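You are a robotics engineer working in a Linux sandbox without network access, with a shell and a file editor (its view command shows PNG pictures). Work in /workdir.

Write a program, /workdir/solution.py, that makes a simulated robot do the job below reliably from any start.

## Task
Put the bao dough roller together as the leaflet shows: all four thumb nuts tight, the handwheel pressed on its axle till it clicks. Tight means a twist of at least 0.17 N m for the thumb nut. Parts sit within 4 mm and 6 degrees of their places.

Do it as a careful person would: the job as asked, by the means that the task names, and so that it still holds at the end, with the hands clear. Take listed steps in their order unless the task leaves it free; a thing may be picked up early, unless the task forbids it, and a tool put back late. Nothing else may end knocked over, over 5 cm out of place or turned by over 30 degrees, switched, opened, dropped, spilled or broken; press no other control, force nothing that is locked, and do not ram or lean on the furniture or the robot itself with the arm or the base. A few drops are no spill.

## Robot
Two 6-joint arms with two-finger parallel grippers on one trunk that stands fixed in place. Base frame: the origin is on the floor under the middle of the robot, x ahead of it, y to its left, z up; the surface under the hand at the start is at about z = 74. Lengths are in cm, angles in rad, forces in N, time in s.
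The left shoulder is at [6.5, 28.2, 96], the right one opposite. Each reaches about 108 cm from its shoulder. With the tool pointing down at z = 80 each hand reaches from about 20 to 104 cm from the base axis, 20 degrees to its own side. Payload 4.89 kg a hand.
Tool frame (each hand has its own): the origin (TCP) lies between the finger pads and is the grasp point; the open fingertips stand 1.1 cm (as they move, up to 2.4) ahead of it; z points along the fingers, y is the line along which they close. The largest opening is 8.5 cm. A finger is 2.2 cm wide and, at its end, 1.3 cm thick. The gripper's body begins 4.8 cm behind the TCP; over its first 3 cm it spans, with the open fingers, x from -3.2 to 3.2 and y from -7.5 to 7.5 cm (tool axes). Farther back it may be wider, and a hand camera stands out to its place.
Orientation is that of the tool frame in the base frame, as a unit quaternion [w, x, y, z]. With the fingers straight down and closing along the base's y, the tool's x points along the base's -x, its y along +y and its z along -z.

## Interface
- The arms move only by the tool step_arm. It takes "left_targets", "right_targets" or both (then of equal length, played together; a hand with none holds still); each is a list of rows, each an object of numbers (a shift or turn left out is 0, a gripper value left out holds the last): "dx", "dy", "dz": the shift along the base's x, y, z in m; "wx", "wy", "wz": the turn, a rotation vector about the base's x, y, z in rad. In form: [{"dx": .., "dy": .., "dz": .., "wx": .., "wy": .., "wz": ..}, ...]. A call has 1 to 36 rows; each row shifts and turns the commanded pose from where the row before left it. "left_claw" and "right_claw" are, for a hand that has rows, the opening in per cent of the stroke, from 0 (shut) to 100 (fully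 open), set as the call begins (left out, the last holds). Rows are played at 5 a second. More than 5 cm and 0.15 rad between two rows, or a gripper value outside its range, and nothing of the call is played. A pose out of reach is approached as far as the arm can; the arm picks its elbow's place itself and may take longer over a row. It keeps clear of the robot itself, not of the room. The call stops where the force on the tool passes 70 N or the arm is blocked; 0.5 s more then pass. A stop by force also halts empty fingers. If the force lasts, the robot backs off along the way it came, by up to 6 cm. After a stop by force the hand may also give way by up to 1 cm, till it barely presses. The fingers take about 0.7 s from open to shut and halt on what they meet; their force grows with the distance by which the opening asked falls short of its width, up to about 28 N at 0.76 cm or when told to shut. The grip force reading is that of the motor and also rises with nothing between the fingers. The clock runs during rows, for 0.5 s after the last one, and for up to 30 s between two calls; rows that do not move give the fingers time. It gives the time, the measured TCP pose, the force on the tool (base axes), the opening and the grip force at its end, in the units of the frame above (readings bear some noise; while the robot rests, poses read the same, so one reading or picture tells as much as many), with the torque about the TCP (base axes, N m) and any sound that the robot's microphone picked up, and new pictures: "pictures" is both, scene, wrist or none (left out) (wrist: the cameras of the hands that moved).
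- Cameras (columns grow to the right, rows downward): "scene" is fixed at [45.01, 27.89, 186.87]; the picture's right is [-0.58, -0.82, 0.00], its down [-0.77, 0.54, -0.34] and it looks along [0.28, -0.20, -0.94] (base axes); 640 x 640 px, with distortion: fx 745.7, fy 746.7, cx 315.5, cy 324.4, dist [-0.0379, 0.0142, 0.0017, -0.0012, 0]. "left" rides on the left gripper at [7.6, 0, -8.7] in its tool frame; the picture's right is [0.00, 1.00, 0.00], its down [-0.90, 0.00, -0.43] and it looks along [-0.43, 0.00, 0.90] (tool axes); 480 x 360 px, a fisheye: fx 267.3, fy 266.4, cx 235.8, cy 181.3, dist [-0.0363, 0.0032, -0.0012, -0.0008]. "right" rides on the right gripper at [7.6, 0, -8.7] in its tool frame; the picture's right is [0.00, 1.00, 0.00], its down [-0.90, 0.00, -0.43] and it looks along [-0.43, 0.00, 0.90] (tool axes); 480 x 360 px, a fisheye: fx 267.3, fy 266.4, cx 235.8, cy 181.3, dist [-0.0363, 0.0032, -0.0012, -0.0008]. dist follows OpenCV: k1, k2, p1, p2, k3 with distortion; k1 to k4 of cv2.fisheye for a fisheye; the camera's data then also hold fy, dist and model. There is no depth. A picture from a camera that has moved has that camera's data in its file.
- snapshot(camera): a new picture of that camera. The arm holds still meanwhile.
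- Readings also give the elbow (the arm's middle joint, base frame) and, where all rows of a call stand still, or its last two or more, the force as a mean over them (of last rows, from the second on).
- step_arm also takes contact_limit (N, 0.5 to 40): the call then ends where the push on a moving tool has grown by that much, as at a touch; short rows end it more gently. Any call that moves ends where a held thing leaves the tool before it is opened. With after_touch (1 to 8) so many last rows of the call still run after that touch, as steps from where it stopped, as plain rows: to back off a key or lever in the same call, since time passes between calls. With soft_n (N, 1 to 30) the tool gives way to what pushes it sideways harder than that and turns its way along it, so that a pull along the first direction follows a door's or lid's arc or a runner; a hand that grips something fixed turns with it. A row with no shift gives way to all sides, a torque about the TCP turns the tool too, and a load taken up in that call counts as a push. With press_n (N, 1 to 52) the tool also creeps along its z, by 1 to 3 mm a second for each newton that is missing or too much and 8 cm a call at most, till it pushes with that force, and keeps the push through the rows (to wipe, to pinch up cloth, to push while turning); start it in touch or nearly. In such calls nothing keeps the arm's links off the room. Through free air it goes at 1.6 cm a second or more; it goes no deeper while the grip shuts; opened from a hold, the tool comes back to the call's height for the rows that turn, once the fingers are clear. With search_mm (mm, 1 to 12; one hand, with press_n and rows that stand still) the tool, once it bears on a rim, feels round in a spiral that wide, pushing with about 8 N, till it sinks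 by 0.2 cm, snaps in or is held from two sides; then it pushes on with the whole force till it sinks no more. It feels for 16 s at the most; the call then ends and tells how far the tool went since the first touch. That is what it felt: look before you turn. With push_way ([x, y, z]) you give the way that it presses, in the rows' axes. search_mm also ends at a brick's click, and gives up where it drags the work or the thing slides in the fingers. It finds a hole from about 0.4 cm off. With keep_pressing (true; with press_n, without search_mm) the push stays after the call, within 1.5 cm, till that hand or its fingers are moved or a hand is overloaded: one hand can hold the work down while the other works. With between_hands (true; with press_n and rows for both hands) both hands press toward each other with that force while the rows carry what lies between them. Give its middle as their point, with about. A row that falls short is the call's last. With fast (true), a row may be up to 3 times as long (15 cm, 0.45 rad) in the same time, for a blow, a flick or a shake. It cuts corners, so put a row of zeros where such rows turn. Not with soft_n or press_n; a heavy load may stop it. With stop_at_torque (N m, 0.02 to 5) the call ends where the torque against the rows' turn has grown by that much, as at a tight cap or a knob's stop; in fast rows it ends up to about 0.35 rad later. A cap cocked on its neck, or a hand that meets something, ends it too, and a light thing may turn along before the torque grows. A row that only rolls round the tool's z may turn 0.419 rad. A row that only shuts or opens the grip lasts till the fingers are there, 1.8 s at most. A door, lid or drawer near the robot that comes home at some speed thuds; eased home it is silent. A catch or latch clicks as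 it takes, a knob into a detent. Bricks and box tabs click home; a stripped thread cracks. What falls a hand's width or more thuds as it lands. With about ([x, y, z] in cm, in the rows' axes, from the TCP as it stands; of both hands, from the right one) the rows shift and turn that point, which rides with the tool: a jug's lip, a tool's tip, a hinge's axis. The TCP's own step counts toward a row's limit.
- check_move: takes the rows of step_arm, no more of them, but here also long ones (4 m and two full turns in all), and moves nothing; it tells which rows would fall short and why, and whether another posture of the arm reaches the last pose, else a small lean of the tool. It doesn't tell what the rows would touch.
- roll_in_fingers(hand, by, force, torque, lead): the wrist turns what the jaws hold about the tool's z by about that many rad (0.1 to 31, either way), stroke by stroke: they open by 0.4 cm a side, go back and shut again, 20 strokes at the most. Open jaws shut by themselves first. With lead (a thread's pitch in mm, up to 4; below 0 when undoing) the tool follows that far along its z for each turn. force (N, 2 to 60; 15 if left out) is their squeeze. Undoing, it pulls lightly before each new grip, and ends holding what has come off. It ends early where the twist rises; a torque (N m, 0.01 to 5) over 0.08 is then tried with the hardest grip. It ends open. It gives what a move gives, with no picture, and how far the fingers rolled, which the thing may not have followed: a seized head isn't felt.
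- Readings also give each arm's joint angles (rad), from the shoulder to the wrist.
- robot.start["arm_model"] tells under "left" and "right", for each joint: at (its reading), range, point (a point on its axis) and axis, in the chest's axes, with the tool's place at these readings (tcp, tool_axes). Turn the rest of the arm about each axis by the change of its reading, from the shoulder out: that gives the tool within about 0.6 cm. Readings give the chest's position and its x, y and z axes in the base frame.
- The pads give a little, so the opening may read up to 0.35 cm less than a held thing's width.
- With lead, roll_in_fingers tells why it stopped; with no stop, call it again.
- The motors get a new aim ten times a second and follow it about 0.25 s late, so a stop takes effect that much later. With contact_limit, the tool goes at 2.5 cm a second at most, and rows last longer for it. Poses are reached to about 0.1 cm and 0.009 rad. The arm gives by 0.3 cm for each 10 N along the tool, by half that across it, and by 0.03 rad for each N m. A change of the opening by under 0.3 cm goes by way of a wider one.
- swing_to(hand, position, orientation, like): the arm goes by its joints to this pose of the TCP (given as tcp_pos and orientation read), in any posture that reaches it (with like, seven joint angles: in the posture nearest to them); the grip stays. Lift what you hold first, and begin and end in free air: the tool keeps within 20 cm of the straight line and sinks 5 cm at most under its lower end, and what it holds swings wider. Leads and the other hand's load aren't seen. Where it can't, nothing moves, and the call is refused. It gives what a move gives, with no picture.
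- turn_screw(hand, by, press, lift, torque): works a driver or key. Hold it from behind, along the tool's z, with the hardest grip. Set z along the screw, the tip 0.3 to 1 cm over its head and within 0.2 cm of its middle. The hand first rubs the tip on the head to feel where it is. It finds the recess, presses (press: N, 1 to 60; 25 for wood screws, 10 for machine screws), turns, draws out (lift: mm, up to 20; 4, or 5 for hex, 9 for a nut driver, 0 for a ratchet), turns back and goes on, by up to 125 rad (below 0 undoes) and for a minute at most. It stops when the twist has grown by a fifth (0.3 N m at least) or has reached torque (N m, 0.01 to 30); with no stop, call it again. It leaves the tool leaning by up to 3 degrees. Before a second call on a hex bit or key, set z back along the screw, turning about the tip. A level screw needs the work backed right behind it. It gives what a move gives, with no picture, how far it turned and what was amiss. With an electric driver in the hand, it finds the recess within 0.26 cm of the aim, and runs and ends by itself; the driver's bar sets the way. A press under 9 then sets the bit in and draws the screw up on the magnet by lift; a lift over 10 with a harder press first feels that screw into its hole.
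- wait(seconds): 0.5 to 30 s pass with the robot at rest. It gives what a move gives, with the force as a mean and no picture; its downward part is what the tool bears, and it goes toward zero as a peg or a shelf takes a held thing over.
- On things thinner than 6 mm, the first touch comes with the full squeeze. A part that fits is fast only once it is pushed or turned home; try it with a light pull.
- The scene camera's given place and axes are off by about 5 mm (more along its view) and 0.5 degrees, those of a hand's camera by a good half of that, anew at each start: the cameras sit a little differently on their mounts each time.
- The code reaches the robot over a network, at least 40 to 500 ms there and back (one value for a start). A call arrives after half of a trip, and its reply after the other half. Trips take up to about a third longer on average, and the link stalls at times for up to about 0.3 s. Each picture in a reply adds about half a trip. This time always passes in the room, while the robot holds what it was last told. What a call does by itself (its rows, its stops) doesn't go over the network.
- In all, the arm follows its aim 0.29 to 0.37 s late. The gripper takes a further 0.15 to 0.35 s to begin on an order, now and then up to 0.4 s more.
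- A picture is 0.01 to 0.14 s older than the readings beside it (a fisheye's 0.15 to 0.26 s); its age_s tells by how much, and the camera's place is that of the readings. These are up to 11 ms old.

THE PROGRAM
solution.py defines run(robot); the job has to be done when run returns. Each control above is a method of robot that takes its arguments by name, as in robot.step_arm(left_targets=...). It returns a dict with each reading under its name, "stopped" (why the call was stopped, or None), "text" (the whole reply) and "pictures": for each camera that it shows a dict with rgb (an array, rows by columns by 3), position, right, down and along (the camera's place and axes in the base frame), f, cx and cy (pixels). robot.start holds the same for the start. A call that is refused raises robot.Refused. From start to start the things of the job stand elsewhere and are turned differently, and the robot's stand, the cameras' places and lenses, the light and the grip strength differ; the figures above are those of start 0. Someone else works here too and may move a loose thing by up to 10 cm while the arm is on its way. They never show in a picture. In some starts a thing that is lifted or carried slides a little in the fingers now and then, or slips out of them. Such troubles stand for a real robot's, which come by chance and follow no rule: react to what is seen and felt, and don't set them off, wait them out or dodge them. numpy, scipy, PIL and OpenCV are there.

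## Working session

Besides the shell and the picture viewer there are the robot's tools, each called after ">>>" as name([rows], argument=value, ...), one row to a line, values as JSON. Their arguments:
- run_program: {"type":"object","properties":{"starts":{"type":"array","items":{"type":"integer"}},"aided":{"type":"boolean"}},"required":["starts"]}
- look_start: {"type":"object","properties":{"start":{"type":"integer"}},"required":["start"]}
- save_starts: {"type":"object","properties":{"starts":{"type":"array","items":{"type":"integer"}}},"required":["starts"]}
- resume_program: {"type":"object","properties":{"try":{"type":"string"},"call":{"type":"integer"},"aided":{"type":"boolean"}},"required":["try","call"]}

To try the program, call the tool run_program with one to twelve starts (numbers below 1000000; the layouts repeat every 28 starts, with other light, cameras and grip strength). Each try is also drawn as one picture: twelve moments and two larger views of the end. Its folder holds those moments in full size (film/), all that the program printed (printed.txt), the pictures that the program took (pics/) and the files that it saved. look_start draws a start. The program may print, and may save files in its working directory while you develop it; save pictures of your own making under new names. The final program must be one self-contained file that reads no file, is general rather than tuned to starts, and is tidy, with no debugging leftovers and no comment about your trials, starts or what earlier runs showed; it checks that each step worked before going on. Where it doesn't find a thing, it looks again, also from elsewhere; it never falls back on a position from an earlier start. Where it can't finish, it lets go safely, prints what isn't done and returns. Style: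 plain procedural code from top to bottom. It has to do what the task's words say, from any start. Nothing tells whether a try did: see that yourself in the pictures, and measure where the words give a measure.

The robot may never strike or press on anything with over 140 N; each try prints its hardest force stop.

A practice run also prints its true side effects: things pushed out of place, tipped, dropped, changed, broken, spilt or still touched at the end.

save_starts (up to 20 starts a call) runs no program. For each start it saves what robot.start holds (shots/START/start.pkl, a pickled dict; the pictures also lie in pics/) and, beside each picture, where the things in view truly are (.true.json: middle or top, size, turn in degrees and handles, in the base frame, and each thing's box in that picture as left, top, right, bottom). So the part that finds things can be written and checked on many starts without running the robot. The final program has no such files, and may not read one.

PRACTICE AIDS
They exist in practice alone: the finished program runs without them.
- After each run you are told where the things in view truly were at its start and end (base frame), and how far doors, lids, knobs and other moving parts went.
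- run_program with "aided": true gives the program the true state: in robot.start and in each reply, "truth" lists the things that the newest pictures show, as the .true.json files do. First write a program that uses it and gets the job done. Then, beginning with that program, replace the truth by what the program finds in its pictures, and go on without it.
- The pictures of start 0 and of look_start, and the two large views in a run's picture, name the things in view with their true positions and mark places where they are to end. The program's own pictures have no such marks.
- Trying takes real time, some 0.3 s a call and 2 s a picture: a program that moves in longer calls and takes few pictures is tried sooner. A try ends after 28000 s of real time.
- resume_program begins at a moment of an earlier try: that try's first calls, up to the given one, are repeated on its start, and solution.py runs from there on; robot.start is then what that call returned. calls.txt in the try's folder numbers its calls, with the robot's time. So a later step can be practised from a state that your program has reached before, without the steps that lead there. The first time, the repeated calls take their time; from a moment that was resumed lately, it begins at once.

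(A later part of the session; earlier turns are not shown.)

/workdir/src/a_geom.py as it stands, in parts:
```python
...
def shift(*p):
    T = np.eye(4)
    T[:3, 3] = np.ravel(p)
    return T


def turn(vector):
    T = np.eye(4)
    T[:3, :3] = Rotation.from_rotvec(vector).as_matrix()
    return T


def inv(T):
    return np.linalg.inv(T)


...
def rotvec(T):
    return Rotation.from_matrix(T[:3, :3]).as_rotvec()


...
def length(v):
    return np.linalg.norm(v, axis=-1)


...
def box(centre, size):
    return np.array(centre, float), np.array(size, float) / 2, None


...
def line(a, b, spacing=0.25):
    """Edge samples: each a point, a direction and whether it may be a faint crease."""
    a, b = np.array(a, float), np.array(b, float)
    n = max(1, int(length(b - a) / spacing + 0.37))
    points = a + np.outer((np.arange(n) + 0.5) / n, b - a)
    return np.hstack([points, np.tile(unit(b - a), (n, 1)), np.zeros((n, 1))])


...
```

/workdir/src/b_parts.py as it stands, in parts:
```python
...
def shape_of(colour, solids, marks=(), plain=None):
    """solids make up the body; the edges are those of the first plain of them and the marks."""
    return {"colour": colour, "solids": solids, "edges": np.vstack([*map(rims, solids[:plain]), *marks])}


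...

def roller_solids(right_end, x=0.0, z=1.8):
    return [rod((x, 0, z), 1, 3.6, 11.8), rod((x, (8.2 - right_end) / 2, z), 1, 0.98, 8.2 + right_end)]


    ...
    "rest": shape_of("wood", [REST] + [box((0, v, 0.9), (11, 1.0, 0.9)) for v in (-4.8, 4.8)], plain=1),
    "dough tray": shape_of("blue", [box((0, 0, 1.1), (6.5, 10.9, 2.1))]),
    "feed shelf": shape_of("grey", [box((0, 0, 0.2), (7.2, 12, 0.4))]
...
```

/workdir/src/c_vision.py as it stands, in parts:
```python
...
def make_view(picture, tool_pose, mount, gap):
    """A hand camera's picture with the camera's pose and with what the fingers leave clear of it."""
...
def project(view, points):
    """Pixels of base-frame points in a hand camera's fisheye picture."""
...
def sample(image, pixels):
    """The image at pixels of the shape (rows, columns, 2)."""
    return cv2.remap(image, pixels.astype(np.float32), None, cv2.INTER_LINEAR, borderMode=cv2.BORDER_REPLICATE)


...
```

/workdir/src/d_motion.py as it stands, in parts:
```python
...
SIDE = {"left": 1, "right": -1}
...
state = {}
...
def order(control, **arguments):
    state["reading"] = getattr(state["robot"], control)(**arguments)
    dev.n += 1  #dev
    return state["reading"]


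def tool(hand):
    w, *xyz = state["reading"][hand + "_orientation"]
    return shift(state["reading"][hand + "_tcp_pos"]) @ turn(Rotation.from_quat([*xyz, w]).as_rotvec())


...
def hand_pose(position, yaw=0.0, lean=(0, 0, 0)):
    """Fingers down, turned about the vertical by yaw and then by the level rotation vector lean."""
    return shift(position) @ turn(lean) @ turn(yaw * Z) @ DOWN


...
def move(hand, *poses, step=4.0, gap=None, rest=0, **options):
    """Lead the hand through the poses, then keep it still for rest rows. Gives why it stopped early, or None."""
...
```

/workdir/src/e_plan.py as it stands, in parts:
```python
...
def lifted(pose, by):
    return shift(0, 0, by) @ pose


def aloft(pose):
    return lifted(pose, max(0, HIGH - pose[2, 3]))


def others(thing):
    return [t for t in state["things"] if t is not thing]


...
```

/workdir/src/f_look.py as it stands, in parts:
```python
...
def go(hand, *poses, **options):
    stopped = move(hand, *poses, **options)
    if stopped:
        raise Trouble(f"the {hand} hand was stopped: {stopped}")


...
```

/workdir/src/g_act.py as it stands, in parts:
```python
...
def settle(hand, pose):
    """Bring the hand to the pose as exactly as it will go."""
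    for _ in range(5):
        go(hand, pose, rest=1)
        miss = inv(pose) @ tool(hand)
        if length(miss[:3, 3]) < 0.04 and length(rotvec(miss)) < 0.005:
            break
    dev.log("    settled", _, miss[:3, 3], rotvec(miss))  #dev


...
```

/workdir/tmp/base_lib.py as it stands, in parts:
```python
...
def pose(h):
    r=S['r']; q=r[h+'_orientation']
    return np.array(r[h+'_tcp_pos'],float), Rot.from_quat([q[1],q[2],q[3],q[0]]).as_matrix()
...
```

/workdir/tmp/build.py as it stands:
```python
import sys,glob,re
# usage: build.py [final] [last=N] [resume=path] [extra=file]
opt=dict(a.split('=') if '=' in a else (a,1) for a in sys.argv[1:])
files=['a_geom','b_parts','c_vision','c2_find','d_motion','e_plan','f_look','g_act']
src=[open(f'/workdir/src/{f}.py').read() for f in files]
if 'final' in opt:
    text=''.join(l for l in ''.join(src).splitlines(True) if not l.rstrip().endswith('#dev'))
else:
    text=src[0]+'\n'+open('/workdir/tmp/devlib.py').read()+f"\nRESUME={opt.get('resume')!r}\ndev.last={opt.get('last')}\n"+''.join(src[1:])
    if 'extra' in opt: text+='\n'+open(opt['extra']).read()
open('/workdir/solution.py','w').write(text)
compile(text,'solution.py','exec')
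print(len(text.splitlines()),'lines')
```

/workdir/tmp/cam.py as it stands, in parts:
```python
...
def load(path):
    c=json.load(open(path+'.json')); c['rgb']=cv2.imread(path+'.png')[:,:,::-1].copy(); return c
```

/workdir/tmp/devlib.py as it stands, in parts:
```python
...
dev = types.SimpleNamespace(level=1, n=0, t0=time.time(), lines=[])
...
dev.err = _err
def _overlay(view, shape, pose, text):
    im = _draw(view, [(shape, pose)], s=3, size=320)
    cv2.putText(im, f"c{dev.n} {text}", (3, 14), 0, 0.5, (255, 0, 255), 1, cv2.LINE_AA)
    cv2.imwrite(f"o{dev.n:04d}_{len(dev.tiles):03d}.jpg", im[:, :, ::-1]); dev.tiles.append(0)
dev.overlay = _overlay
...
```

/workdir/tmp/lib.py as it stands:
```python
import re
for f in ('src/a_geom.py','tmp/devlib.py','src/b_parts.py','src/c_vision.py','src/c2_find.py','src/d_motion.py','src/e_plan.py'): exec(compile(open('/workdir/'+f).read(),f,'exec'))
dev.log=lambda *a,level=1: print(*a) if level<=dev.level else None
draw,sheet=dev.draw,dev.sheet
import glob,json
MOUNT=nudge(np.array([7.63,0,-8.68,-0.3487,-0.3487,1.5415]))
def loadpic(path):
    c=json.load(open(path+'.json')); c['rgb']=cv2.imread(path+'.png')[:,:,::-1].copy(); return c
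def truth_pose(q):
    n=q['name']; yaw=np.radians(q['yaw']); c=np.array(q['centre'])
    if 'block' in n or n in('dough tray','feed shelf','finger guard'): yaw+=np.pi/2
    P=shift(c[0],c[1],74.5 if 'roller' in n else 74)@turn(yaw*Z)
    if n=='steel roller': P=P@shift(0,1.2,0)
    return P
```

>>> run_program(starts=[7], aided=true)

```text
start 7: the program crashed; ended at 142 s after 37 calls; force stops 0; side effects: dr pan is still touched; picture: runs/010_start7/film.png
truly, at the start (base frame, cm): brass block middle [76.1, 31.4, 75.3], turned 74.0 degrees; brass block middle [77.7, 19.9, 75.3], turned -112.0 degrees; white block middle [62.6, 2.0, 76.0], turned 6.0 degrees; white block middle [84.4, 36.6, 76.0], turned -144.0 degrees; black block middle [65.5, 24.8, 75.2], turned 10.0 degrees; black block middle [95.4, -5.6, 75.2], turned 136.0 degrees; wooden roller middle [66.4, -15.0, 76.3], turned -17.0 degrees; steel roller middle [72.4, -18.1, 76.3], turned -17.0 degrees; finger guard middle [83.7, -35.3, 75.0], turned -79.0 degrees; feed shelf middle [99.6, 33.6, 75.0], turned 92.0 degrees; dough tray middle [97.3, 13.7, 75.1], turned 170.0 degrees; thumb nut middle [88.0, -14.2, 74.7], turned -107.0 degrees; thumb nut middle [87.5, 17.9, 74.7], turned -12.0 degrees; thumb nut middle [84.7, -19.9, 74.7], turned -143.0 degrees; thumb nut middle [81.3, -12.3, 74.7], turned -23.0 degrees; handwheel middle [96.5, -29.8, 76.1], turned 32.0 degrees
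truly, at the end (base frame, cm): brass block middle [76.1, 31.4, 75.3], turned 74.0 degrees; brass block middle [77.7, 19.9, 75.3], turned -112.0 degrees; white block middle [62.6, 2.0, 76.0], turned 6.0 degrees; white block middle [84.4, 36.6, 76.0], turned -144.0 degrees; black block middle [65.5, 24.8, 75.2], turned 10.0 degrees; black block middle [95.4, -5.6, 75.2], turned 136.0 degrees; wooden roller middle [66.4, -15.0, 76.3], turned -17.0 degrees; steel roller middle [72.4, -18.1, 76.3], turned -17.0 degrees; finger guard middle [83.7, -35.3, 75.0], turned -79.0 degrees; feed shelf middle [99.6, 33.6, 75.0], turned 92.0 degrees; dough tray middle [87.0, 2.2, 76.5], turned 90.0 degrees; thumb nut middle [88.0, -14.2, 74.7], turned -107.0 degrees; thumb nut middle [87.5, 17.9, 74.7], turned -12.0 degrees; thumb nut middle [84.7, -19.9, 74.7], turned -143.0 degrees; thumb nut middle [81.3, -12.3, 74.7], turned -23.0 degrees; handwheel middle [96.5, -29.8, 76.1], turned 32.0 degrees
Traceback (most recent call last):
  File "solution.py", line 985, in run
    do_step(step)
    ~~~~~~~^^^^^^
  File "solution.py", line 972, in do_step
    put(thing, plan, pick(thing, plan))
    ~~~^^^^^^^^^^^^^^^^^^^^^^^^^^^^^^^^
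  File "solution.py", line 952, in put
    raise Trouble(f"the {thing['name']} does not go down")
<run_path>.Trouble: the dough tray does not go down
```

```bash
cd /workdir/runs/010_start7; ls | head -30; grep -v candidate log.txt; cat > /workdir/tmp/ov.py <<'EOF'
import sys,glob,cv2,numpy as np,re
d=sys.argv[1]; lo=int(sys.argv[2]) if len(sys.argv)>2 else 0; hi=int(sys.argv[3]) if len(sys.argv)>3 else 99999
pat=sys.argv[4] if len(sys.argv)>4 else None
fs=[f for f in sorted(glob.glob(d+'/o*.jpg')+glob.glob(d+'/*/o[0-9]*.jpg')) if lo<=int(re.search(r'o(\d{4})_',f).group(1))<=hi]
ims=[cv2.imread(f) for f in fs][:30]; cols=min(6,len(ims))
h=max(i.shape[0] for i in ims); w=max(i.shape[1] for i in ims)
M=np.zeros((h*((len(ims)+cols-1)//cols),w*cols,3),np.uint8)
for k,i in enumerate(ims): M[(k//cols)*h:(k//cols)*h+i.shape[0],(k%cols)*w:(k%cols)*w+i.shape[1]]=i
cv2.imwrite('/workdir/tmp/a.png',M)
EOF
python3 /workdir/tmp/ov.py .
```

```text
calls.txt
film
film.png
log.txt
o0019_000.jpg
o0021_001.jpg
o0028_002.jpg
o0031_003.jpg
pics
printed.txt
solution.py
state00_c16.pkl
[   33.6 c8] calibrated left [79.498  2.025] [-0.     0.    -0.001] [ 0.079 -0.046 -0.024] 0.7743694327007492
[   67.1 c16] calibrated right [79.509  1.99 ] [-0.  0.  0.] [ 0.146  0.15  -0.644] 0.8142213543924172
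[   67.1 c16] found base [79.509  1.99  73.999]  0.6
[   67.1 c16] found leaflet [106.899   4.61   74.   ]  0.55
[   67.1 c16] found rest [ 69.686 -15.947  74.   ]  0
[   67.1 c16] found wooden roller [ 66.536 -14.965  74.5  ] err [ 0.14  0.03 -0.  ] tilt 90 0
[   67.1 c16] found steel roller [ 72.837 -16.928  74.5  ] err [0.08 0.03 0.  ] tilt 90 0
[   67.1 c16] found finger guard [ 83.711 -35.346  74.   ] err [ 0.01 -0.05  0.  ] tilt 0 0.62
[   67.1 c16] found feed shelf [99.582 33.614 74.   ] err [-0.02  0.01  0.  ] tilt 0 0.41
[   67.1 c16] found dough tray [97.573 13.649 74.   ] err [ 0.27 -0.05  0.  ] tilt 0 0.56
[   67.1 c16] found handwheel [ 96.533 -29.802  74.   ] err [ 0.03 -0.   -0.  ] tilt 0 0.52
[   67.1 c16] found brass block [77.656 19.949 74.   ] err [-0.04  0.05  0.  ] tilt 0 0.56
[   67.1 c16] found white block [62.668  1.983 74.   ] err [ 0.07 -0.02  0.  ] tilt 0 0.72
[   67.1 c16] found black block [95.4   -5.592 74.   ] err [0.   0.01 0.  ] tilt 0 0.6
[   67.1 c16] found brass block [76.117 31.446 74.   ] err [0.02 0.05 0.  ] tilt 0 0.55
[   67.1 c16] found white block [84.435 36.682 74.   ] err [0.03 0.08 0.  ] tilt 0 0.6
[   67.1 c16] found black block [65.507 24.921 74.   ] err [0.01 0.12 0.  ] tilt 0 0.59
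[   67.1 c16] found thumb nut [ 84.703 -19.875  74.   ] err [0.   0.03 0.  ] tilt 0 0.71
[   67.1 c16] found thumb nut [87.51  17.935 74.   ] err [0.01 0.04 0.  ] tilt 0 0.68
[   67.1 c16] found thumb nut [ 88.008 -14.203  74.   ] err [ 0.01 -0.    0.  ] tilt 0 0.68
[   67.1 c16] found thumb nut [ 81.311 -12.336  74.   ] err [ 0.01 -0.04  0.  ] tilt 0 0.65
[   67.1 c16] STEP dough tray [97.573 13.649 74.   ]
[   67.1 c16]   plan direct left tilt 22 width 6.6 gap 8.4 drop 0.0 seat [86.978  2.021 74.8  ]
[  107.4 c19]     sight dough tray [97.504 13.636 74.   ] off 0.071 support 0.57 err [ 0.2  -0.06  0.  ] tilt 0
[  111.8 c21]     sight dough tray [97.587 13.731 74.   ] off 0.126 support 0.51 err [0.29 0.03 0.  ] tilt 0
[  119.1 c26]     settled 4 [ 0.005 -0.07   0.038] [-0.002  0.    -0.007]
[  122.7 c28]     gap 6.57 32.0 [-0.4, -0.2, -0.2]
[  122.7 c28]     sight dough tray [97.51  13.728 74.   ] off 0.077 support 0.54 err [0.21 0.03 0.  ] tilt 0
[  132.2 c31]     in hand [ 0.04   0.006 -0.075] [-0.001  0.001 -0.   ] support 0.49 gap 6.57 err [ 0.09 -0.11  0.03] tilt 0
[  139.5 c36]     settled 4 [-0.13  -0.022 -0.072] [ 0.001 -0.001  0.001]
[  141.9 c37]     down [0.056 0.007 0.655] [-0.4, -1.9, 1.6] stopped in row 8 (left hand): the force on the tool changed by as much as was asked; the commanded pose now lies on the row's line, as far along as the tool got
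```

View /workdir/tmp/a.png

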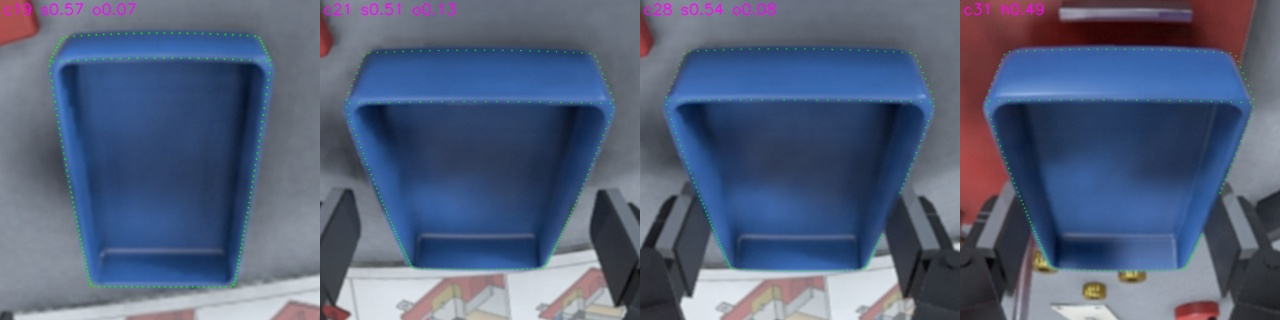

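```bash
cd /workdir/runs/010_start7; sed -n 30,40p calls.txt | cut -c1-300; ls pics | tail -8; cd /workdir; python3 - <<'EOF'
import cv2,glob
fs=sorted(glob.glob('runs/010_start7/pics/*left.png'))[-4:]
print(fs)
import numpy as np
ims=[cv2.resize(cv2.imread(f),None,fx=2,fy=2,interpolation=cv2.INTER_CUBIC) for f in (fs[0],fs[-1])]
cv2.imwrite('tmp/a.png',np.hstack(ims))
EOF
```

```text
30 129.4 s step_arm
31 132.2 s step_arm
32 133.9 s step_arm
33 135.3 s step_arm
34 136.7 s step_arm
35 138.1 s step_arm
36 139.5 s step_arm
37 141.9 s step_arm
028_left.json
028_left.png
031_left.json
031_left.png
040_left.json
040_left.png
044_left.json
044_left.png
['runs/010_start7/pics/028_left.png', 'runs/010_start7/pics/031_left.png', 'runs/010_start7/pics/040_left.png', 'runs/010_start7/pics/044_left.png']
```

View /workdir/tmp/a.png

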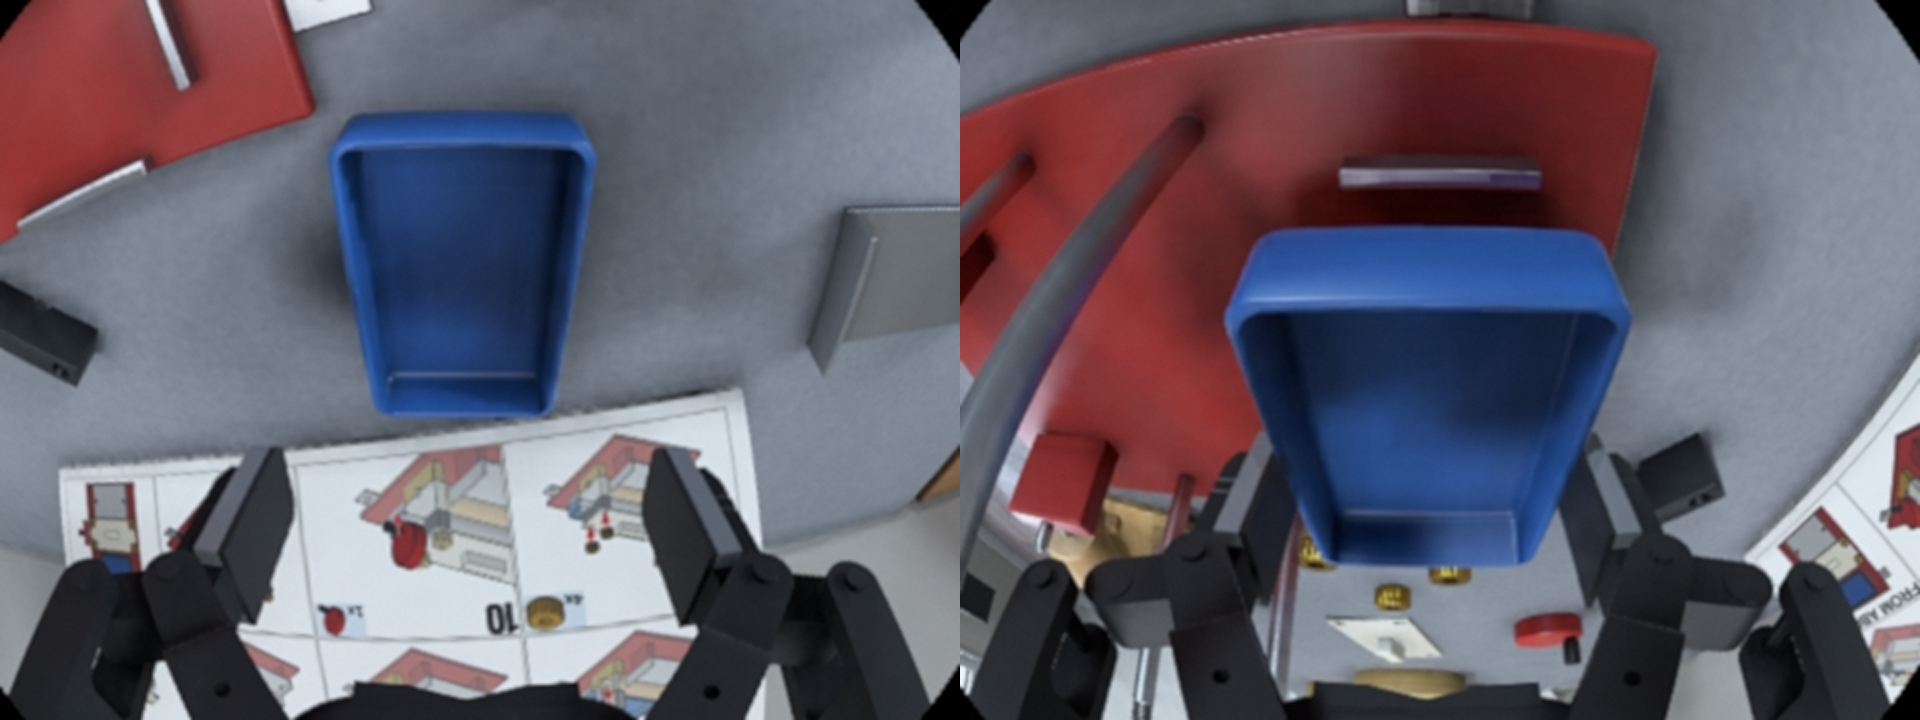

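```bash
cd /workdir; cat > tmp/x_hyst.py <<'EOF'
def run(robot):
    state.update(robot=robot, reading=robot.start, aim={})
    for h in SIDE: state["aim"][h] = tool(h)
    h='left'
    P=hand_pose((77,9,90))
    move(h,P,rest=2)
    ref=tool(h); cmd=np.zeros(6)
    def st(d,rest=0,n=1):
        d=np.array(d,float)
        rows=[dict(zip(("dx","dy","dz","wx","wy","wz"),np.r_[d[:3]/100/n,d[3:]/n].tolist()))]*n+[dict(dx=0)]*rest
        order("step_arm",left_targets=rows); cmd[:]+=d
        T=tool(h); m=np.r_[T[:3,3]-ref[:3,3],rotvec(T@inv(ref))]
        dev.log('step',d[:3],d[5],'meas',m[:3].round(2),'err',(m-cmd)[:3].round(2),((m-cmd)[3:]*1000).round(0))
    st([0]*6); st([0]*6,3)
    for ax in (1,0,2):
        dev.log('axis',ax)
        for a in [0.03]*6+[-0.03]*7+[0.3,0,-0.3,0,0.1,-0.1,0.1,-0.1]:
            d=np.zeros(6); d[ax]=a; st(d)
    dev.log('descend with corrections')
    for dy in (0.5,0,0,-0.03,-0.03,-0.03,0,0.03,0.03,0,0.1,0,-0.1,0):
        st([0,dy,-0.3,0,0,0],0,2)
EOF
python3 tmp/build.py extra=tmp/x_hyst.py
```

```text
1007 lines
```

>>> run_program(starts=[7], aided=true)

```text
start 7: the program ran to its end; ended at 101 s after 80 calls; force stops 0; side effects: none; picture: runs/011_start7/film.png
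truly, at the start (base frame, cm): brass block middle [76.1, 31.4, 75.3], turned 74.0 degrees; brass block middle [77.7, 19.9, 75.3], turned -112.0 degrees; white block middle [62.6, 2.0, 76.0], turned 6.0 degrees; white block middle [84.4, 36.6, 76.0], turned -144.0 degrees; black block middle [65.5, 24.8, 75.2], turned 10.0 degrees; black block middle [95.4, -5.6, 75.2], turned 136.0 degrees; wooden roller middle [66.4, -15.0, 76.3], turned -17.0 degrees; steel roller middle [72.4, -18.1, 76.3], turned -17.0 degrees; finger guard middle [83.7, -35.3, 75.0], turned -79.0 degrees; feed shelf middle [99.6, 33.6, 75.0], turned 92.0 degrees; dough tray middle [97.3, 13.7, 75.1], turned 170.0 degrees; thumb nut middle [88.0, -14.2, 74.7], turned -107.0 degrees; thumb nut middle [87.5, 17.9, 74.7], turned -12.0 degrees; thumb nut middle [84.7, -19.9, 74.7], turned -143.0 degrees; thumb nut middle [81.3, -12.3, 74.7], turned -23.0 degrees; handwheel middle [96.5, -29.8, 76.1], turned 32.0 degrees
truly, at the end (base frame, cm): brass block middle [76.1, 31.4, 75.3], turned 74.0 degrees; brass block middle [77.7, 19.9, 75.3], turned -112.0 degrees; white block middle [62.6, 2.0, 76.0], turned 6.0 degrees; white block middle [84.4, 36.6, 76.0], turned -144.0 degrees; black block middle [65.5, 24.8, 75.2], turned 10.0 degrees; black block middle [95.4, -5.6, 75.2], turned 136.0 degrees; wooden roller middle [66.4, -15.0, 76.3], turned -17.0 degrees; steel roller middle [72.4, -18.1, 76.3], turned -17.0 degrees; finger guard middle [83.7, -35.3, 75.0], turned -79.0 degrees; feed shelf middle [99.6, 33.6, 75.0], turned 92.0 degrees; dough tray middle [97.3, 13.7, 75.1], turned 170.0 degrees; thumb nut middle [88.0, -14.2, 74.7], turned -107.0 degrees; thumb nut middle [87.5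, 17.9, 74.7], turned -12.0 degrees; thumb nut middle [84.7, -19.9, 74.7], turned -143.0 degrees; thumb nut middle [81.3, -12.3, 74.7], turned -23.0 degrees; handwheel middle [96.5, -29.8, 76.1], turned 32.0 degrees
```

```bash
cd /workdir; cut -c14- runs/011_start7/log.txt | tr -s ' '
```

```text
step [0. 0. 0.] 0.0 meas [-0.01 0. 0.01] err [-0.01 0. 0.01] [0. 0. 0.]
step [0. 0. 0.] 0.0 meas [-0.01 0. 0.01] err [-0.01 0. 0.01] [0. 0. 0.]
axis 1
step [0. 0.03 0. ] 0.0 meas [0.08 0.04 0.01] err [0.08 0.01 0.01] [0. 0. 0.]
step [0. 0.03 0. ] 0.0 meas [ 0.02 0.12 -0.08] err [ 0.02 0.06 -0.08] [0. 0. 0.]
step [0. 0.03 0. ] 0.0 meas [ 0.02 0.12 -0.08] err [ 0.02 0.03 -0.08] [0. 0. 0.]
step [0. 0.03 0. ] 0.0 meas [ 0.15 0.2 -0.09] err [ 0.15 0.08 -0.09] [0. 0. 0.]
step [0. 0.03 0. ] 0.0 meas [ 0.15 0.3 -0.08] err [ 0.15 0.15 -0.08] [0. 0. 0.]
step [0. 0.03 0. ] 0.0 meas [ 0.14 0.27 -0.08] err [ 0.14 0.09 -0.08] [0. 0. 0.]
 step [ 0. -0.03 0. ] 0.0 meas [ 0.14 0.27 -0.08] err [ 0.14 0.12 -0.08] [0. 0. 0.]
 step [ 0. -0.03 0. ] 0.0 meas [ 0.14 0.27 -0.08] err [ 0.14 0.15 -0.08] [0. 0. 0.]
 step [ 0. -0.03 0. ] 0.0 meas [ 0.14 0.27 -0.08] err [ 0.14 0.18 -0.08] [0. 0. 0.]
 step [ 0. -0.03 0. ] 0.0 meas [ 0.16 0.26 -0.2 ] err [ 0.16 0.2 -0.2 ] [0. 0. 0.]
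 step [ 0. -0.03 0. ] 0.0 meas [ 0.2 0.17 -0.21] err [ 0.2 0.14 -0.21] [0. 0. 0.]
 step [ 0. -0.03 0. ] 0.0 meas [ 0.2 0.17 -0.2 ] err [ 0.2 0.17 -0.2 ] [0. 0. 0.]
 step [ 0. -0.03 0. ] 0.0 meas [ 0.09 0.12 -0.09] err [ 0.09 0.15 -0.09] [0. 0. 0.]
 step [0. 0.3 0. ] 0.0 meas [ 0.18 0.42 -0.08] err [ 0.18 0.15 -0.08] [0. 0. 0.]
 step [0. 0. 0.] 0.0 meas [ 0.18 0.42 -0.08] err [ 0.18 0.15 -0.08] [0. 0. 0.]
 step [ 0. -0.3 0. ] 0.0 meas [ 0.19 0.18 -0.2 ] err [ 0.19 0.21 -0.2 ] [0. 0. 0.]
 step [0. 0. 0.] 0.0 meas [ 0.19 0.18 -0.19] err [ 0.19 0.21 -0.19] [0. 0. 0.]
 step [0. 0.1 0. ] 0.0 meas [ 0.15 0.26 -0.15] err [ 0.15 0.19 -0.15] [0. 0. 0.]
 step [ 0. -0.1 0. ] 0.0 meas [ 0.2 0.17 -0.18] err [ 0.2 0.2 -0.18] [0. 0. 0.]
 step [0. 0.1 0. ] 0.0 meas [ 0.13 0.25 -0.16] err [ 0.13 0.18 -0.16] [0. 0. 0.]
 step [ 0. -0.1 0. ] 0.0 meas [ 0.19 0.18 -0.1 ] err [ 0.19 0.21 -0.1 ] [0. 0. 0.]
 axis 0
 step [0.03 0. 0. ] 0.0 meas [ 0.2 0.21 -0.2 ] err [ 0.17 0.24 -0.2 ] [0. 0. 0.]
 step [0.03 0. 0. ] 0.0 meas [ 0.2 0.21 -0.2 ] err [ 0.14 0.24 -0.2 ] [0. 0. 0.]
 step [0.03 0. 0. ] 0.0 meas [ 0.33 0.15 -0.18] err [ 0.24 0.18 -0.18] [0. 0. 0.]
 step [0.03 0. 0. ] 0.0 meas [ 0.34 0.15 -0.16] err [ 0.22 0.18 -0.16] [0. 0. 0.]
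 step [0.03 0. 0. ] 0.0 meas [ 0.34 0.15 -0.17] err [ 0.19 0.18 -0.17] [0. 0. 0.]
 step [0.03 0. 0. ] 0.0 meas [ 0.34 0.15 -0.16] err [ 0.16 0.18 -0.16] [0. 0. 0.]
 step [-0.03 0. 0. ] 0.0 meas [ 0.26 0.12 -0.2 ] err [ 0.11 0.15 -0.2 ] [0. 0. 0.]
 step [-0.03 0. 0. ] 0.0 meas [ 0.3 0.16 -0.2 ] err [ 0.18 0.19 -0.2 ] [0. 0. 0.]
 step [-0.03 0. 0. ] 0.0 meas [ 0.29 0.14 -0.18] err [ 0.2 0.17 -0.18] [0. 0. 0.]
 step [-0.03 0. 0. ] 0.0 meas [ 0.29 0.14 -0.18] err [ 0.23 0.17 -0.18] [0. 0. 0.]
 step [-0.03 0. 0. ] 0.0 meas [ 0.22 0.06 -0.17] err [ 0.19 0.09 -0.17] [0. 0. 0.]
 step [-0.03 0. 0. ] 0.0 meas [ 0.12 0.01 -0.07] err [ 0.12 0.04 -0.07] [0. 0. 0.]
 step [-0.03 0. 0. ] 0.0 meas [ 0.08 0.11 -0.16] err [ 0.11 0.14 -0.16] [0. 0. 0.]
 step [0.3 0. 0. ] 0.0 meas [ 0.4 0.16 -0.18] err [ 0.13 0.19 -0.18] [0. 0. 0.]
 step [0. 0. 0.] 0.0 meas [ 0.38 0.16 -0.19] err [ 0.11 0.19 -0.19] [0. 0. 0.]
 step [-0.3 0. 0. ] 0.0 meas [ 0.06 0.13 -0.09] err [ 0.09 0.16 -0.09] [0. 0. 0.]
 step [0. 0. 0.] 0.0 meas [ 0.06 0.13 -0.11] err [ 0.09 0.16 -0.11] [0. 0. 0.]
 step [0.1 0. 0. ] 0.0 meas [ 0.18 0.07 -0.11] err [ 0.11 0.1 -0.11] [0. 0. 0.]
 step [-0.1 0. 0. ] 0.0 meas [ 0.16 0.17 -0.1 ] err [ 0.19 0.2 -0.1 ] [0. 0. 0.]
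 step [0.1 0. 0. ] 0.0 meas [ 0.15 0.16 -0.11] err [ 0.08 0.19 -0.11] [0. 0. 0.]
 step [-0.1 0. 0. ] 0.0 meas [ 0.15 0.17 -0.11] err [ 0.18 0.2 -0.11] [0. 0. 0.]
 axis 2
 step [0. 0. 0.03] 0.0 meas [ 0.15 0.17 -0.11] err [ 0.18 0.2 -0.14] [0. 0. 0.]
 step [0. 0. 0.03] 0.0 meas [0.11 0.23 0. ] err [ 0.14 0.26 -0.06] [0. 0. 0.]
 step [0. 0. 0.03] 0.0 meas [0.11 0.21 0.07] err [ 0.14 0.24 -0.02] [0. 0. 0.]
 step [0. 0. 0.03] 0.0 meas [ 0.13 0.21 -0.02] err [ 0.16 0.24 -0.14] [0. 0. 0.]
 step [0. 0. 0.03] 0.0 meas [ 0.13 0.21 -0.01] err [ 0.16 0.24 -0.16] [0. 0. 0.]
 step [0. 0. 0.03] 0.0 meas [0.11 0.18 0.09] err [ 0.14 0.21 -0.09] [0. 0. 0.]
 step [ 0. 0. -0.03] 0.0 meas [ 0.15 0.09 -0.02] err [ 0.18 0.12 -0.17] [0. 0. 0.]
 step [ 0. 0. -0.03] 0.0 meas [0.17 0.1 0.1 ] err [ 0.2 0.13 -0.02] [0. 0. 0.]
 step [ 0. 0. -0.03] 0.0 meas [0.1 0.2 0.1] err [0.13 0.23 0.01] [0. 0. 0.]
 step [ 0. 0. -0.03] 0.0 meas [ 0.1 0.17 -0.02] err [ 0.13 0.2 -0.08] [0. 0. 0.]
 step [ 0. 0. -0.03] 0.0 meas [ 0.1 0.17 -0.01] err [ 0.13 0.2 -0.04] [0. 0. 0.]
 step [ 0. 0. -0.03] 0.0 meas [ 0.1 0.17 -0.01] err [ 0.13 0.2 -0.01] [0. 0. 0.]
 step [ 0. 0. -0.03] 0.0 meas [ 0.11 0.18 -0.1 ] err [ 0.14 0.21 -0.07] [0. 0. 0.]
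 step [0. 0. 0.3] 0.0 meas [0.16 0.08 0.2 ] err [ 0.19 0.11 -0.07] [0. 0. 0.]
 step [0. 0. 0.] 0.0 meas [0.16 0.09 0.2 ] err [ 0.19 0.12 -0.07] [0. 0. 0.]
 step [ 0. 0. -0.3] 0.0 meas [ 0.11 0.19 -0.14] err [ 0.14 0.22 -0.11] [0. 0. 0.]
 step [0. 0. 0.] 0.0 meas [ 0.11 0.18 -0.16] err [ 0.14 0.21 -0.13] [0. 0. 0.]
 step [0. 0. 0.1] 0.0 meas [ 0.11 0.15 -0.05] err [ 0.14 0.18 -0.12] [0. 0. 0.]
 step [ 0. 0. -0.1] 0.0 meas [ 0. 0.19 -0.12] err [ 0.03 0.22 -0.09] [0. 0. 0.]
 step [0. 0. 0.1] 0.0 meas [ 0. 0.18 -0.14] err [ 0.03 0.21 -0.21] [0. 0. 0.]
 step [ 0. 0. -0.1] 0.0 meas [-0.01 0.19 -0.21] err [ 0.02 0.22 -0.18] [0. 0. 0.]
 descend with corrections
 step [ 0. 0.5 -0.3] 0.0 meas [ 0.11 0.7 -0.5 ] err [ 0.14 0.23 -0.17] [0. 0. 0.]
 step [ 0. 0. -0.3] 0.0 meas [ 0.13 0.59 -0.81] err [ 0.16 0.12 -0.18] [0. 0. 0.]
 step [ 0. 0. -0.3] 0.0 meas [ 0.07 0.67 -1.04] err [ 0.1 0.2 -0.11] [0. 0. 0.]
 step [ 0. -0.03 -0.3 ] 0.0 meas [ 0.08 0.63 -1.33] err [ 0.11 0.19 -0.1 ] [0. 0. 0.]
 step [ 0. -0.03 -0.3 ] 0.0 meas [ 0.11 0.58 -1.71] err [ 0.14 0.17 -0.18] [0. 0. 0.]
 step [ 0. -0.03 -0.3 ] 0.0 meas [ 0.11 0.57 -1.97] err [ 0.14 0.19 -0.14] [0. 0. 0.]
 step [ 0. 0. -0.3] 0.0 meas [ 0.14 0.56 -2.34] err [ 0.17 0.18 -0.21] [0. 0. 0.]
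 step [ 0. 0.03 -0.3 ] 0.0 meas [ 0.14 0.58 -2.62] err [ 0.17 0.17 -0.19] [0. 0. 0.]
 step [ 0. 0.03 -0.3 ] 0.0 meas [ 0.12 0.56 -2.9 ] err [ 0.15 0.12 -0.17] [0. 0. 0.]
 step [ 0. 0. -0.3] 0.0 meas [ 0.03 0.63 -3.13] err [ 0.06 0.19 -0.1 ] [0. 0. 0.]
 step [ 0. 0.1 -0.3] 0.0 meas [ 0.12 0.76 -3.39] err [ 0.15 0.22 -0.06] [0. 0. 0.]
 step [ 0. 0. -0.3] 0.0 meas [ 0.12 0.75 -3.7 ] err [ 0.15 0.21 -0.07] [0. 0. 0.]
 step [ 0. -0.1 -0.3] 0.0 meas [ 0.07 0.6 -4.07] err [ 0.1 0.16 -0.14] [0. 0. 0.]
 step [ 0. 0. -0.3] 0.0 meas [ 0.08 0.61 -4.31] err [ 0.11 0.17 -0.08] [0. 0. 0.]
```

```bash
cd /workdir; cat > tmp/x_hyst.py <<'EOF'
def run(robot):
    state.update(robot=robot, reading=robot.start, aim={})
    for h in SIDE: state["aim"][h] = tool(h)
    h='left'
    P=hand_pose((86,18,84))
    move(h,aloft(P),P,rest=2)
    log=[]
    cmd=np.zeros(3)
    for d in [[0,0,0]]+[[0,0.03,0]]*8+[[0,-0.03,0]]*8+[[0.03,0,0]]*5:
        order("step_arm",left_targets=[dict(dx=d[0]/100,dy=d[1]/100,dz=d[2]/100),dict(dx=0),dict(dx=0)],pictures='wrist'); cmd+=d
        log.append((cmd.copy(),dict(state['reading'])))
    pickle.dump(log,open('hyst.pkl','wb'))
EOF
python3 tmp/build.py extra=tmp/x_hyst.py
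```

```text
998 lines
```

>>> run_program(starts=[7])

```text
start 7: the program ran to its end; ended at 42 s after 23 calls; force stops 0; side effects: none; picture: runs/012_start7/film.png
truly, at the start (base frame, cm): brass block middle [76.1, 31.4, 75.3], turned 74.0 degrees; brass block middle [77.7, 19.9, 75.3], turned -112.0 degrees; white block middle [62.6, 2.0, 76.0], turned 6.0 degrees; white block middle [84.4, 36.6, 76.0], turned -144.0 degrees; black block middle [65.5, 24.8, 75.2], turned 10.0 degrees; black block middle [95.4, -5.6, 75.2], turned 136.0 degrees; wooden roller middle [66.4, -15.0, 76.3], turned -17.0 degrees; steel roller middle [72.4, -18.1, 76.3], turned -17.0 degrees; finger guard middle [83.7, -35.3, 75.0], turned -79.0 degrees; feed shelf middle [99.6, 33.6, 75.0], turned 92.0 degrees; dough tray middle [97.3, 13.7, 75.1], turned 170.0 degrees; thumb nut middle [88.0, -14.2, 74.7], turned -107.0 degrees; thumb nut middle [87.5, 17.9, 74.7], turned -12.0 degrees; thumb nut middle [84.7, -19.9, 74.7], turned -143.0 degrees; thumb nut middle [81.3, -12.3, 74.7], turned -23.0 degrees; handwheel middle [96.5, -29.8, 76.1], turned 32.0 degrees
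truly, at the end (base frame, cm): brass block middle [76.1, 31.4, 75.3], turned 74.0 degrees; brass block middle [77.7, 19.9, 75.3], turned -112.0 degrees; white block middle [62.6, 2.0, 76.0], turned 6.0 degrees; white block middle [84.4, 36.6, 76.0], turned -144.0 degrees; black block middle [65.5, 24.8, 75.2], turned 10.0 degrees; black block middle [95.4, -5.6, 75.2], turned 136.0 degrees; wooden roller middle [66.4, -15.0, 76.3], turned -17.0 degrees; steel roller middle [72.4, -18.1, 76.3], turned -17.0 degrees; finger guard middle [83.7, -35.3, 75.0], turned -79.0 degrees; feed shelf middle [99.6, 33.6, 75.0], turned 92.0 degrees; dough tray middle [97.3, 13.7, 75.1], turned 170.0 degrees; thumb nut middle [88.0, -14.2, 74.7], turned -107.0 degrees; thumb nut middle [87.5, 17.9, 74.7], turned -12.0 degrees; thumb nut middle [84.7, -19.9, 74.7], turned -143.0 degrees; thumb nut middle [81.3, -12.3, 74.7], turned -23.0 degrees; handwheel middle [96.5, -29.8, 76.1], turned 32.0 degrees
```

```bash
cd /workdir; cat > tmp/t4.py <<'EOF'
exec(open('tmp/lib.py').read())
log=pickle.load(open('runs/012_start7/hyst.pkl','rb'))
def vw(r):
    w,*xyz=r['left_orientation']; T=shift(r['left_tcp_pos'])@turn(Rotation.from_quat([*xyz,w]).as_rotvec())
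    return make_view(r['pictures']['left'],T,MOUNT,8.5)
v0=vw(log[0][1]); 
xs,ys=np.arange(80,92,0.05),np.arange(12,24,0.05)
pts=np.stack(np.broadcast_arrays(xs[:,None],ys,74.4),-1)
def rect(v): return sample(v['image'],project(v0,pts)).mean(-1).astype(np.float32)
a=rect(v0)
print(log[0][1]['text'][:900])
for cmd,r in log:
    v=vw(r); b=rect(v)
    M=np.eye(2,3,dtype=np.float32); cv2.findTransformECC(a,b,M,cv2.MOTION_TRANSLATION)
    p=r['pictures']['left']; p0=log[0][1]['pictures']['left']
    print(cmd[:2],'read',(v['tool']-v0['tool'])[:3,3].round(2),'cam',(np.array(p['position'])-p0['position']).round(2),(1000*(np.array(p['along'])-p0['along'])).round(1),'image',(-M[::-1,2]*0.05).round(3),r['left_joint angles'])
EOF
python3 tmp/t4.py
```

```text
t: 5.5
left_tcp_pos: [86.07, 18.18, 84.07]
left_orientation: [0.0, 0.0, 1.0, 0.0]
left_force: [-0.4, 0.3, -0.3]
left_mean force: [-0.02, -0.03, 0.05]
left_moment: [0.01, -0.02, -0.01]
left_finger_gap: 8.55
left_gripper_force: 0.2
left_joint angles: [0.127, 0.97, 0.0, 0.904, 1.874, 1.571, 0.127]
left_elbow: [40.62, 36.88, 119.85]
right_tcp_pos: [53.32, -17.29, 108.86]
right_orientation: [0.0, 0.0, 1.0, 0.0]
right_force: [0.0, 0.3, -0.9]
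right_mean force: [0.23, 0.07, -0.18]
right_moment: [0.03, 0.03, -0.02]
right_finger_gap: 8.52
right_gripper_force: 0.2
right_joint angles: [0.227, 0.066, 0.0, 1.641, 1.707, 1.571, 0.227]
right_elbow: [8.59, -40.97, 138.32]
left joints allow a turn about the tool's z of: [3.142, -2.793]
chest position: [0.01, 0.0, 96.0]
chest axes: [[1.0, 0.0, 0.0], [0.0, 1.0, 0.0], [0.0, 0.0, 1.0]]
[0. 0.] read [0. 0. 0.] cam [0. 0. 0.] [0. 0. 0.] image [0. 0.] [0.127, 0.97, 0.0, 0.904, 1.874, 1.571, 0.127]
[0.   0.03] read [-0.08 -0.04 -0.1 ] cam [-0.08 -0.07 -0.1 ] [0.2 0.2 0.2] image [-0.116 -0.056] [0.129, 0.969, 0.0, 0.909, 1.88, 1.571, 0.129]
[0.   0.06] read [-0.08 -0.04 -0.1 ] cam [-0.08 -0.07 -0.1 ] [0.2 0.2 0.1] image [-0.119 -0.053] [0.129, 0.969, 0.0, 0.909, 1.88, 1.571, 0.129]
[0.   0.09] read [-0.11  0.03 -0.11] cam [-0.12  0.05 -0.09] [0.4 0.1 0.3] image [-0.164  0.036] [0.127, 0.967, 0.0, 0.915, 1.881, 1.571, 0.127]
[0.   0.12] read [-0.11  0.03 -0.11] cam [-0.12  0.05 -0.09] [0.4 0.1 0.3] image [-0.17   0.034] [0.127, 0.967, 0.0, 0.915, 1.881, 1.571, 0.127]
[0.   0.15] read [-0.11  0.03 -0.11] cam [-0.12  0.05 -0.09] [0.4 0.1 0.3] image [-0.17   0.034] [0.127, 0.967, 0.0, 0.915, 1.881, 1.571, 0.127]
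[0.   0.18] read [-0.04  0.07 -0.1 ] cam [-0.05  0.09 -0.09] [0.  0.  0.1] image [-0.087  0.094] [0.127, 0.969, 0.0, 0.909, 1.88, 1.571, 0.127]
[0.   0.21] read [-0.04  0.07 -0.09] cam [-0.05  0.09 -0.08] [0.2 0.  0.1] image [-0.087  0.089] [0.127, 0.969, 0.0, 0.909, 1.88, 1.571, 0.127]
[0.   0.24] read [-0.04  0.07 -0.09] cam [-0.05  0.09 -0.08] [0.2 0.  0.1] image [-0.087  0.09 ] [0.127, 0.969, 0.0, 0.909, 1.88, 1.571, 0.127]
[0.   0.21] read [-0.04  0.07 -0.09] cam [-0.05  0.09 -0.08] [0.2 0.  0.2] image [-0.087  0.091] [0.127, 0.969, 0.0, 0.909, 1.88, 1.571, 0.127]
[0.   0.18] read [-0.04  0.07 -0.09] cam [-0.05  0.09 -0.08] [ 0.2 -0.1  0.2] image [-0.087  0.088] [0.127, 0.969, 0.0, 0.909, 1.88, 1.571, 0.127]
[0.   0.15] read [-0.04  0.07 -0.09] cam [-0.05  0.09 -0.08] [ 0.2 -0.1  0.2] image [-0.087  0.091] [0.127, 0.969, 0.0, 0.909, 1.88, 1.571, 0.127]
[0.   0.12] read [-0.07 -0.06 -0.12] cam [-0.08 -0.07 -0.11] [0.  0.1 0. ] image [-0.12  -0.063] [0.129, 0.969, 0.0, 0.909, 1.88, 1.571, 0.129]
[0.   0.09] read [-0.07 -0.06 -0.11] cam [-0.08 -0.07 -0.1 ] [0.1 0.1 0. ] image [-0.117 -0.059] [0.129, 0.969, 0.0, 0.909, 1.88, 1.571, 0.129]
[0.   0.06] read [-0.07 -0.06 -0.11] cam [-0.08 -0.07 -0.1 ] [0.1 0.1 0. ] image [-0.117 -0.059] [0.129, 0.969, 0.0, 0.909, 1.88, 1.571, 0.129]
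[0.   0.03] read [-0.07 -0.06 -0.11] cam [-0.08 -0.07 -0.1 ] [0.1 0.1 0. ] image [-0.118 -0.059] [0.129, 0.969, 0.0, 0.909, 1.88, 1.571, 0.129]
[0. 0.] read [-0.11 -0.21 -0.08] cam [-0.1  -0.21 -0.09] [-0.1 -0.3  0.1] image [-0.144 -0.215] [0.131, 0.969, 0.0, 0.909, 1.878, 1.571, 0.131]
[0.03 0.  ] read [-0.01 -0.16 -0.11] cam [-0.01 -0.15 -0.08] [ 0.3 -0.1  0.2] image [-0.07  -0.153] [0.129, 0.972, 0.0, 0.906, 1.876, 1.571, 0.129]
[0.06 0.  ] read [ 0.06 -0.11 -0.09] cam [ 0.05 -0.1  -0.1 ] [0.2 0.3 0.1] image [ 0.018 -0.1  ] [0.129, 0.974, 0.0, 0.901, 1.874, 1.571, 0.129]
[0.09 0.  ] read [ 0.06 -0.11 -0.09] cam [ 0.05 -0.1  -0.1 ] [0.2 0.3 0.1] image [ 0.018 -0.104] [0.129, 0.974, 0.0, 0.901, 1.874, 1.571, 0.129]
[0.12 0.  ] read [ 0.06 -0.11 -0.09] cam [ 0.05 -0.1  -0.1 ] [0.3 0.3 0.1] image [ 0.018 -0.103] [0.129, 0.974, 0.0, 0.901, 1.874, 1.571, 0.129]
[0.15 0.  ] read [ 0.06 -0.11 -0.09] cam [ 0.05 -0.1  -0.1 ] [0.3 0.3 0.1] image [ 0.017 -0.103] [0.129, 0.974, 0.0, 0.901, 1.874, 1.571, 0.129]
```

```bash
cd /workdir; python3 - <<'EOF'
p='src/b_parts.py'; s=open(p).read()
s=s.replace('''def roller_solids''','''def tray_shape():
    """Its corners are round, so only the straight parts of its edges are drawn."""
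    solids, marks = [box((0, 0, 0.15), (6.5, 10.9, 0.2))], []
    for s in (-1, 1):
        solids += [box((s * 3.17, 0, 1.1), (0.26, 10.9, 2.1)), box((0, s * 5.37, 1.1), (6.5, 0.26, 2.1))]
        for inset, z in ((0, 0.05), (0, 2.15), (0.26, 2.15)):
            marks += [line((s * (3.3 - inset), -4.9, z), (s * (3.3 - inset), 4.9, z)),
                      line((-2.7, s * (5.5 - inset), z), (2.7, s * (5.5 - inset), z))]
    return shape_of("blue", solids, [mark + np.eye(7)[6] for mark in marks], plain=0)


def roller_solids''')
s=s.replace('''shape_of("blue", [box((0, 0, 1.1), (6.5, 10.9, 2.1))]),''','''tray_shape(),''')
open(p,'w').write(s)
p='src/g_act.py'; s=open(p).read()
s=s.replace('''    for _ in range(5):
        go(hand, pose, rest=1)
        miss = inv(pose) @ tool(hand)
        if length(miss[:3, 3]) < 0.04 and length(rotvec(miss)) < 0.005:
            break
''','''    for _ in range(6):
        go(hand, lifted(pose, 0.6), pose, step=0.35)
        miss = tool(hand)[:3, 3] - pose[:3, 3]
        if length(miss[:2]) < 0.05 and abs(miss[2]) < 0.08:
            break
''').replace('''_, miss[:3, 3], rotvec(miss))''','''_, miss, rotvec(inv(pose) @ tool(hand)))''')
open(p,'w').write(s)
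p='tmp/devlib.py'; s=open(p).read()
s=s.replace('''def _overlay(view, shape, pose, text):
''','''def _overlay(view, shape, pose, text):
    light = {k: v for k, v in view.items() if k not in ("image", "clear")}
    pickle.dump((light, shape["name"], pose, text, [(t["name"], t["pose"]) for t in others(shape)]), open(f"v{dev.n:04d}_{len(dev.tiles):03d}.pkl", "wb"))
''')
open(p,'w').write(s)
EOF
python3 tmp/build.py last=11 resume=/workdir/runs/010_start7/state00_c16.pkl
```

```text
998 lines
```

>>> resume_program(try="010_start7", call=16, aided=true)

```text
start 7: the program crashed; ended at 181 s after 50 calls; force stops 0; side effects: dr shelf is still touched; picture: runs/013_start7/film.png
truly, at the start (base frame, cm): brass block middle [76.1, 31.4, 75.3], turned 74.0 degrees; brass block middle [77.7, 19.9, 75.3], turned -112.0 degrees; white block middle [62.6, 2.0, 76.0], turned 6.0 degrees; white block middle [84.4, 36.6, 76.0], turned -144.0 degrees; black block middle [65.5, 24.8, 75.2], turned 10.0 degrees; black block middle [95.4, -5.6, 75.2], turned 136.0 degrees; wooden roller middle [66.4, -15.0, 76.3], turned -17.0 degrees; steel roller middle [72.4, -18.1, 76.3], turned -17.0 degrees; finger guard middle [83.7, -35.3, 75.0], turned -79.0 degrees; feed shelf middle [99.6, 33.6, 75.0], turned 92.0 degrees; dough tray middle [97.3, 13.7, 75.1], turned 170.0 degrees; thumb nut middle [88.0, -14.2, 74.7], turned -107.0 degrees; thumb nut middle [87.5, 17.9, 74.7], turned -12.0 degrees; thumb nut middle [84.7, -19.9, 74.7], turned -143.0 degrees; thumb nut middle [81.3, -12.3, 74.7], turned -23.0 degrees; handwheel middle [96.5, -29.8, 76.1], turned 32.0 degrees
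truly, at the end (base frame, cm): brass block middle [76.1, 31.4, 75.3], turned 74.0 degrees; brass block middle [77.7, 19.9, 75.3], turned -112.0 degrees; white block middle [62.6, 2.0, 76.0], turned 6.0 degrees; white block middle [84.4, 36.6, 76.0], turned -144.0 degrees; black block middle [65.5, 24.8, 75.2], turned 10.0 degrees; black block middle [95.4, -5.6, 75.2], turned 136.0 degrees; wooden roller middle [66.4, -15.0, 76.3], turned -17.0 degrees; steel roller middle [72.4, -18.1, 76.3], turned -17.0 degrees; finger guard middle [83.7, -35.3, 75.0], turned -79.0 degrees; feed shelf middle [89.9, 23.1, 75.0], turned -179.0 degrees; dough tray middle [86.9, 2.1, 75.9], turned 90.0 degrees; thumb nut middle [88.0, -14.2, 74.7], turned -107.0 degrees; thumb nut middle [87.5, 17.9, 74.7], turned -12.0 degrees; thumb nut middle [84.7, -19.9, 74.7], turned -143.0 degrees; thumb nut middle [81.3, -12.3, 74.7], turned -23.0 degrees; handwheel middle [96.5, -29.8, 76.1], turned 32.0 degrees
Traceback (most recent call last):
  File "solution.py", line 998, in run
    do_step(step)
    ~~~~~~~^^^^^^
  File "solution.py", line 985, in do_step
    put(thing, plan, pick(thing, plan))
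                     ~~~~^^^^^^^^^^^^^
  File "solution.py", line 934, in pick
    go(hand, gap=0, rest=1)
    ~~^^^^^^^^^^^^^^^^^^^^^
  File "solution.py", line 831, in go
    raise Trouble(f"the {hand} hand was stopped: {stopped}")
<run_path>.Trouble: the left hand was stopped: out of reach
```

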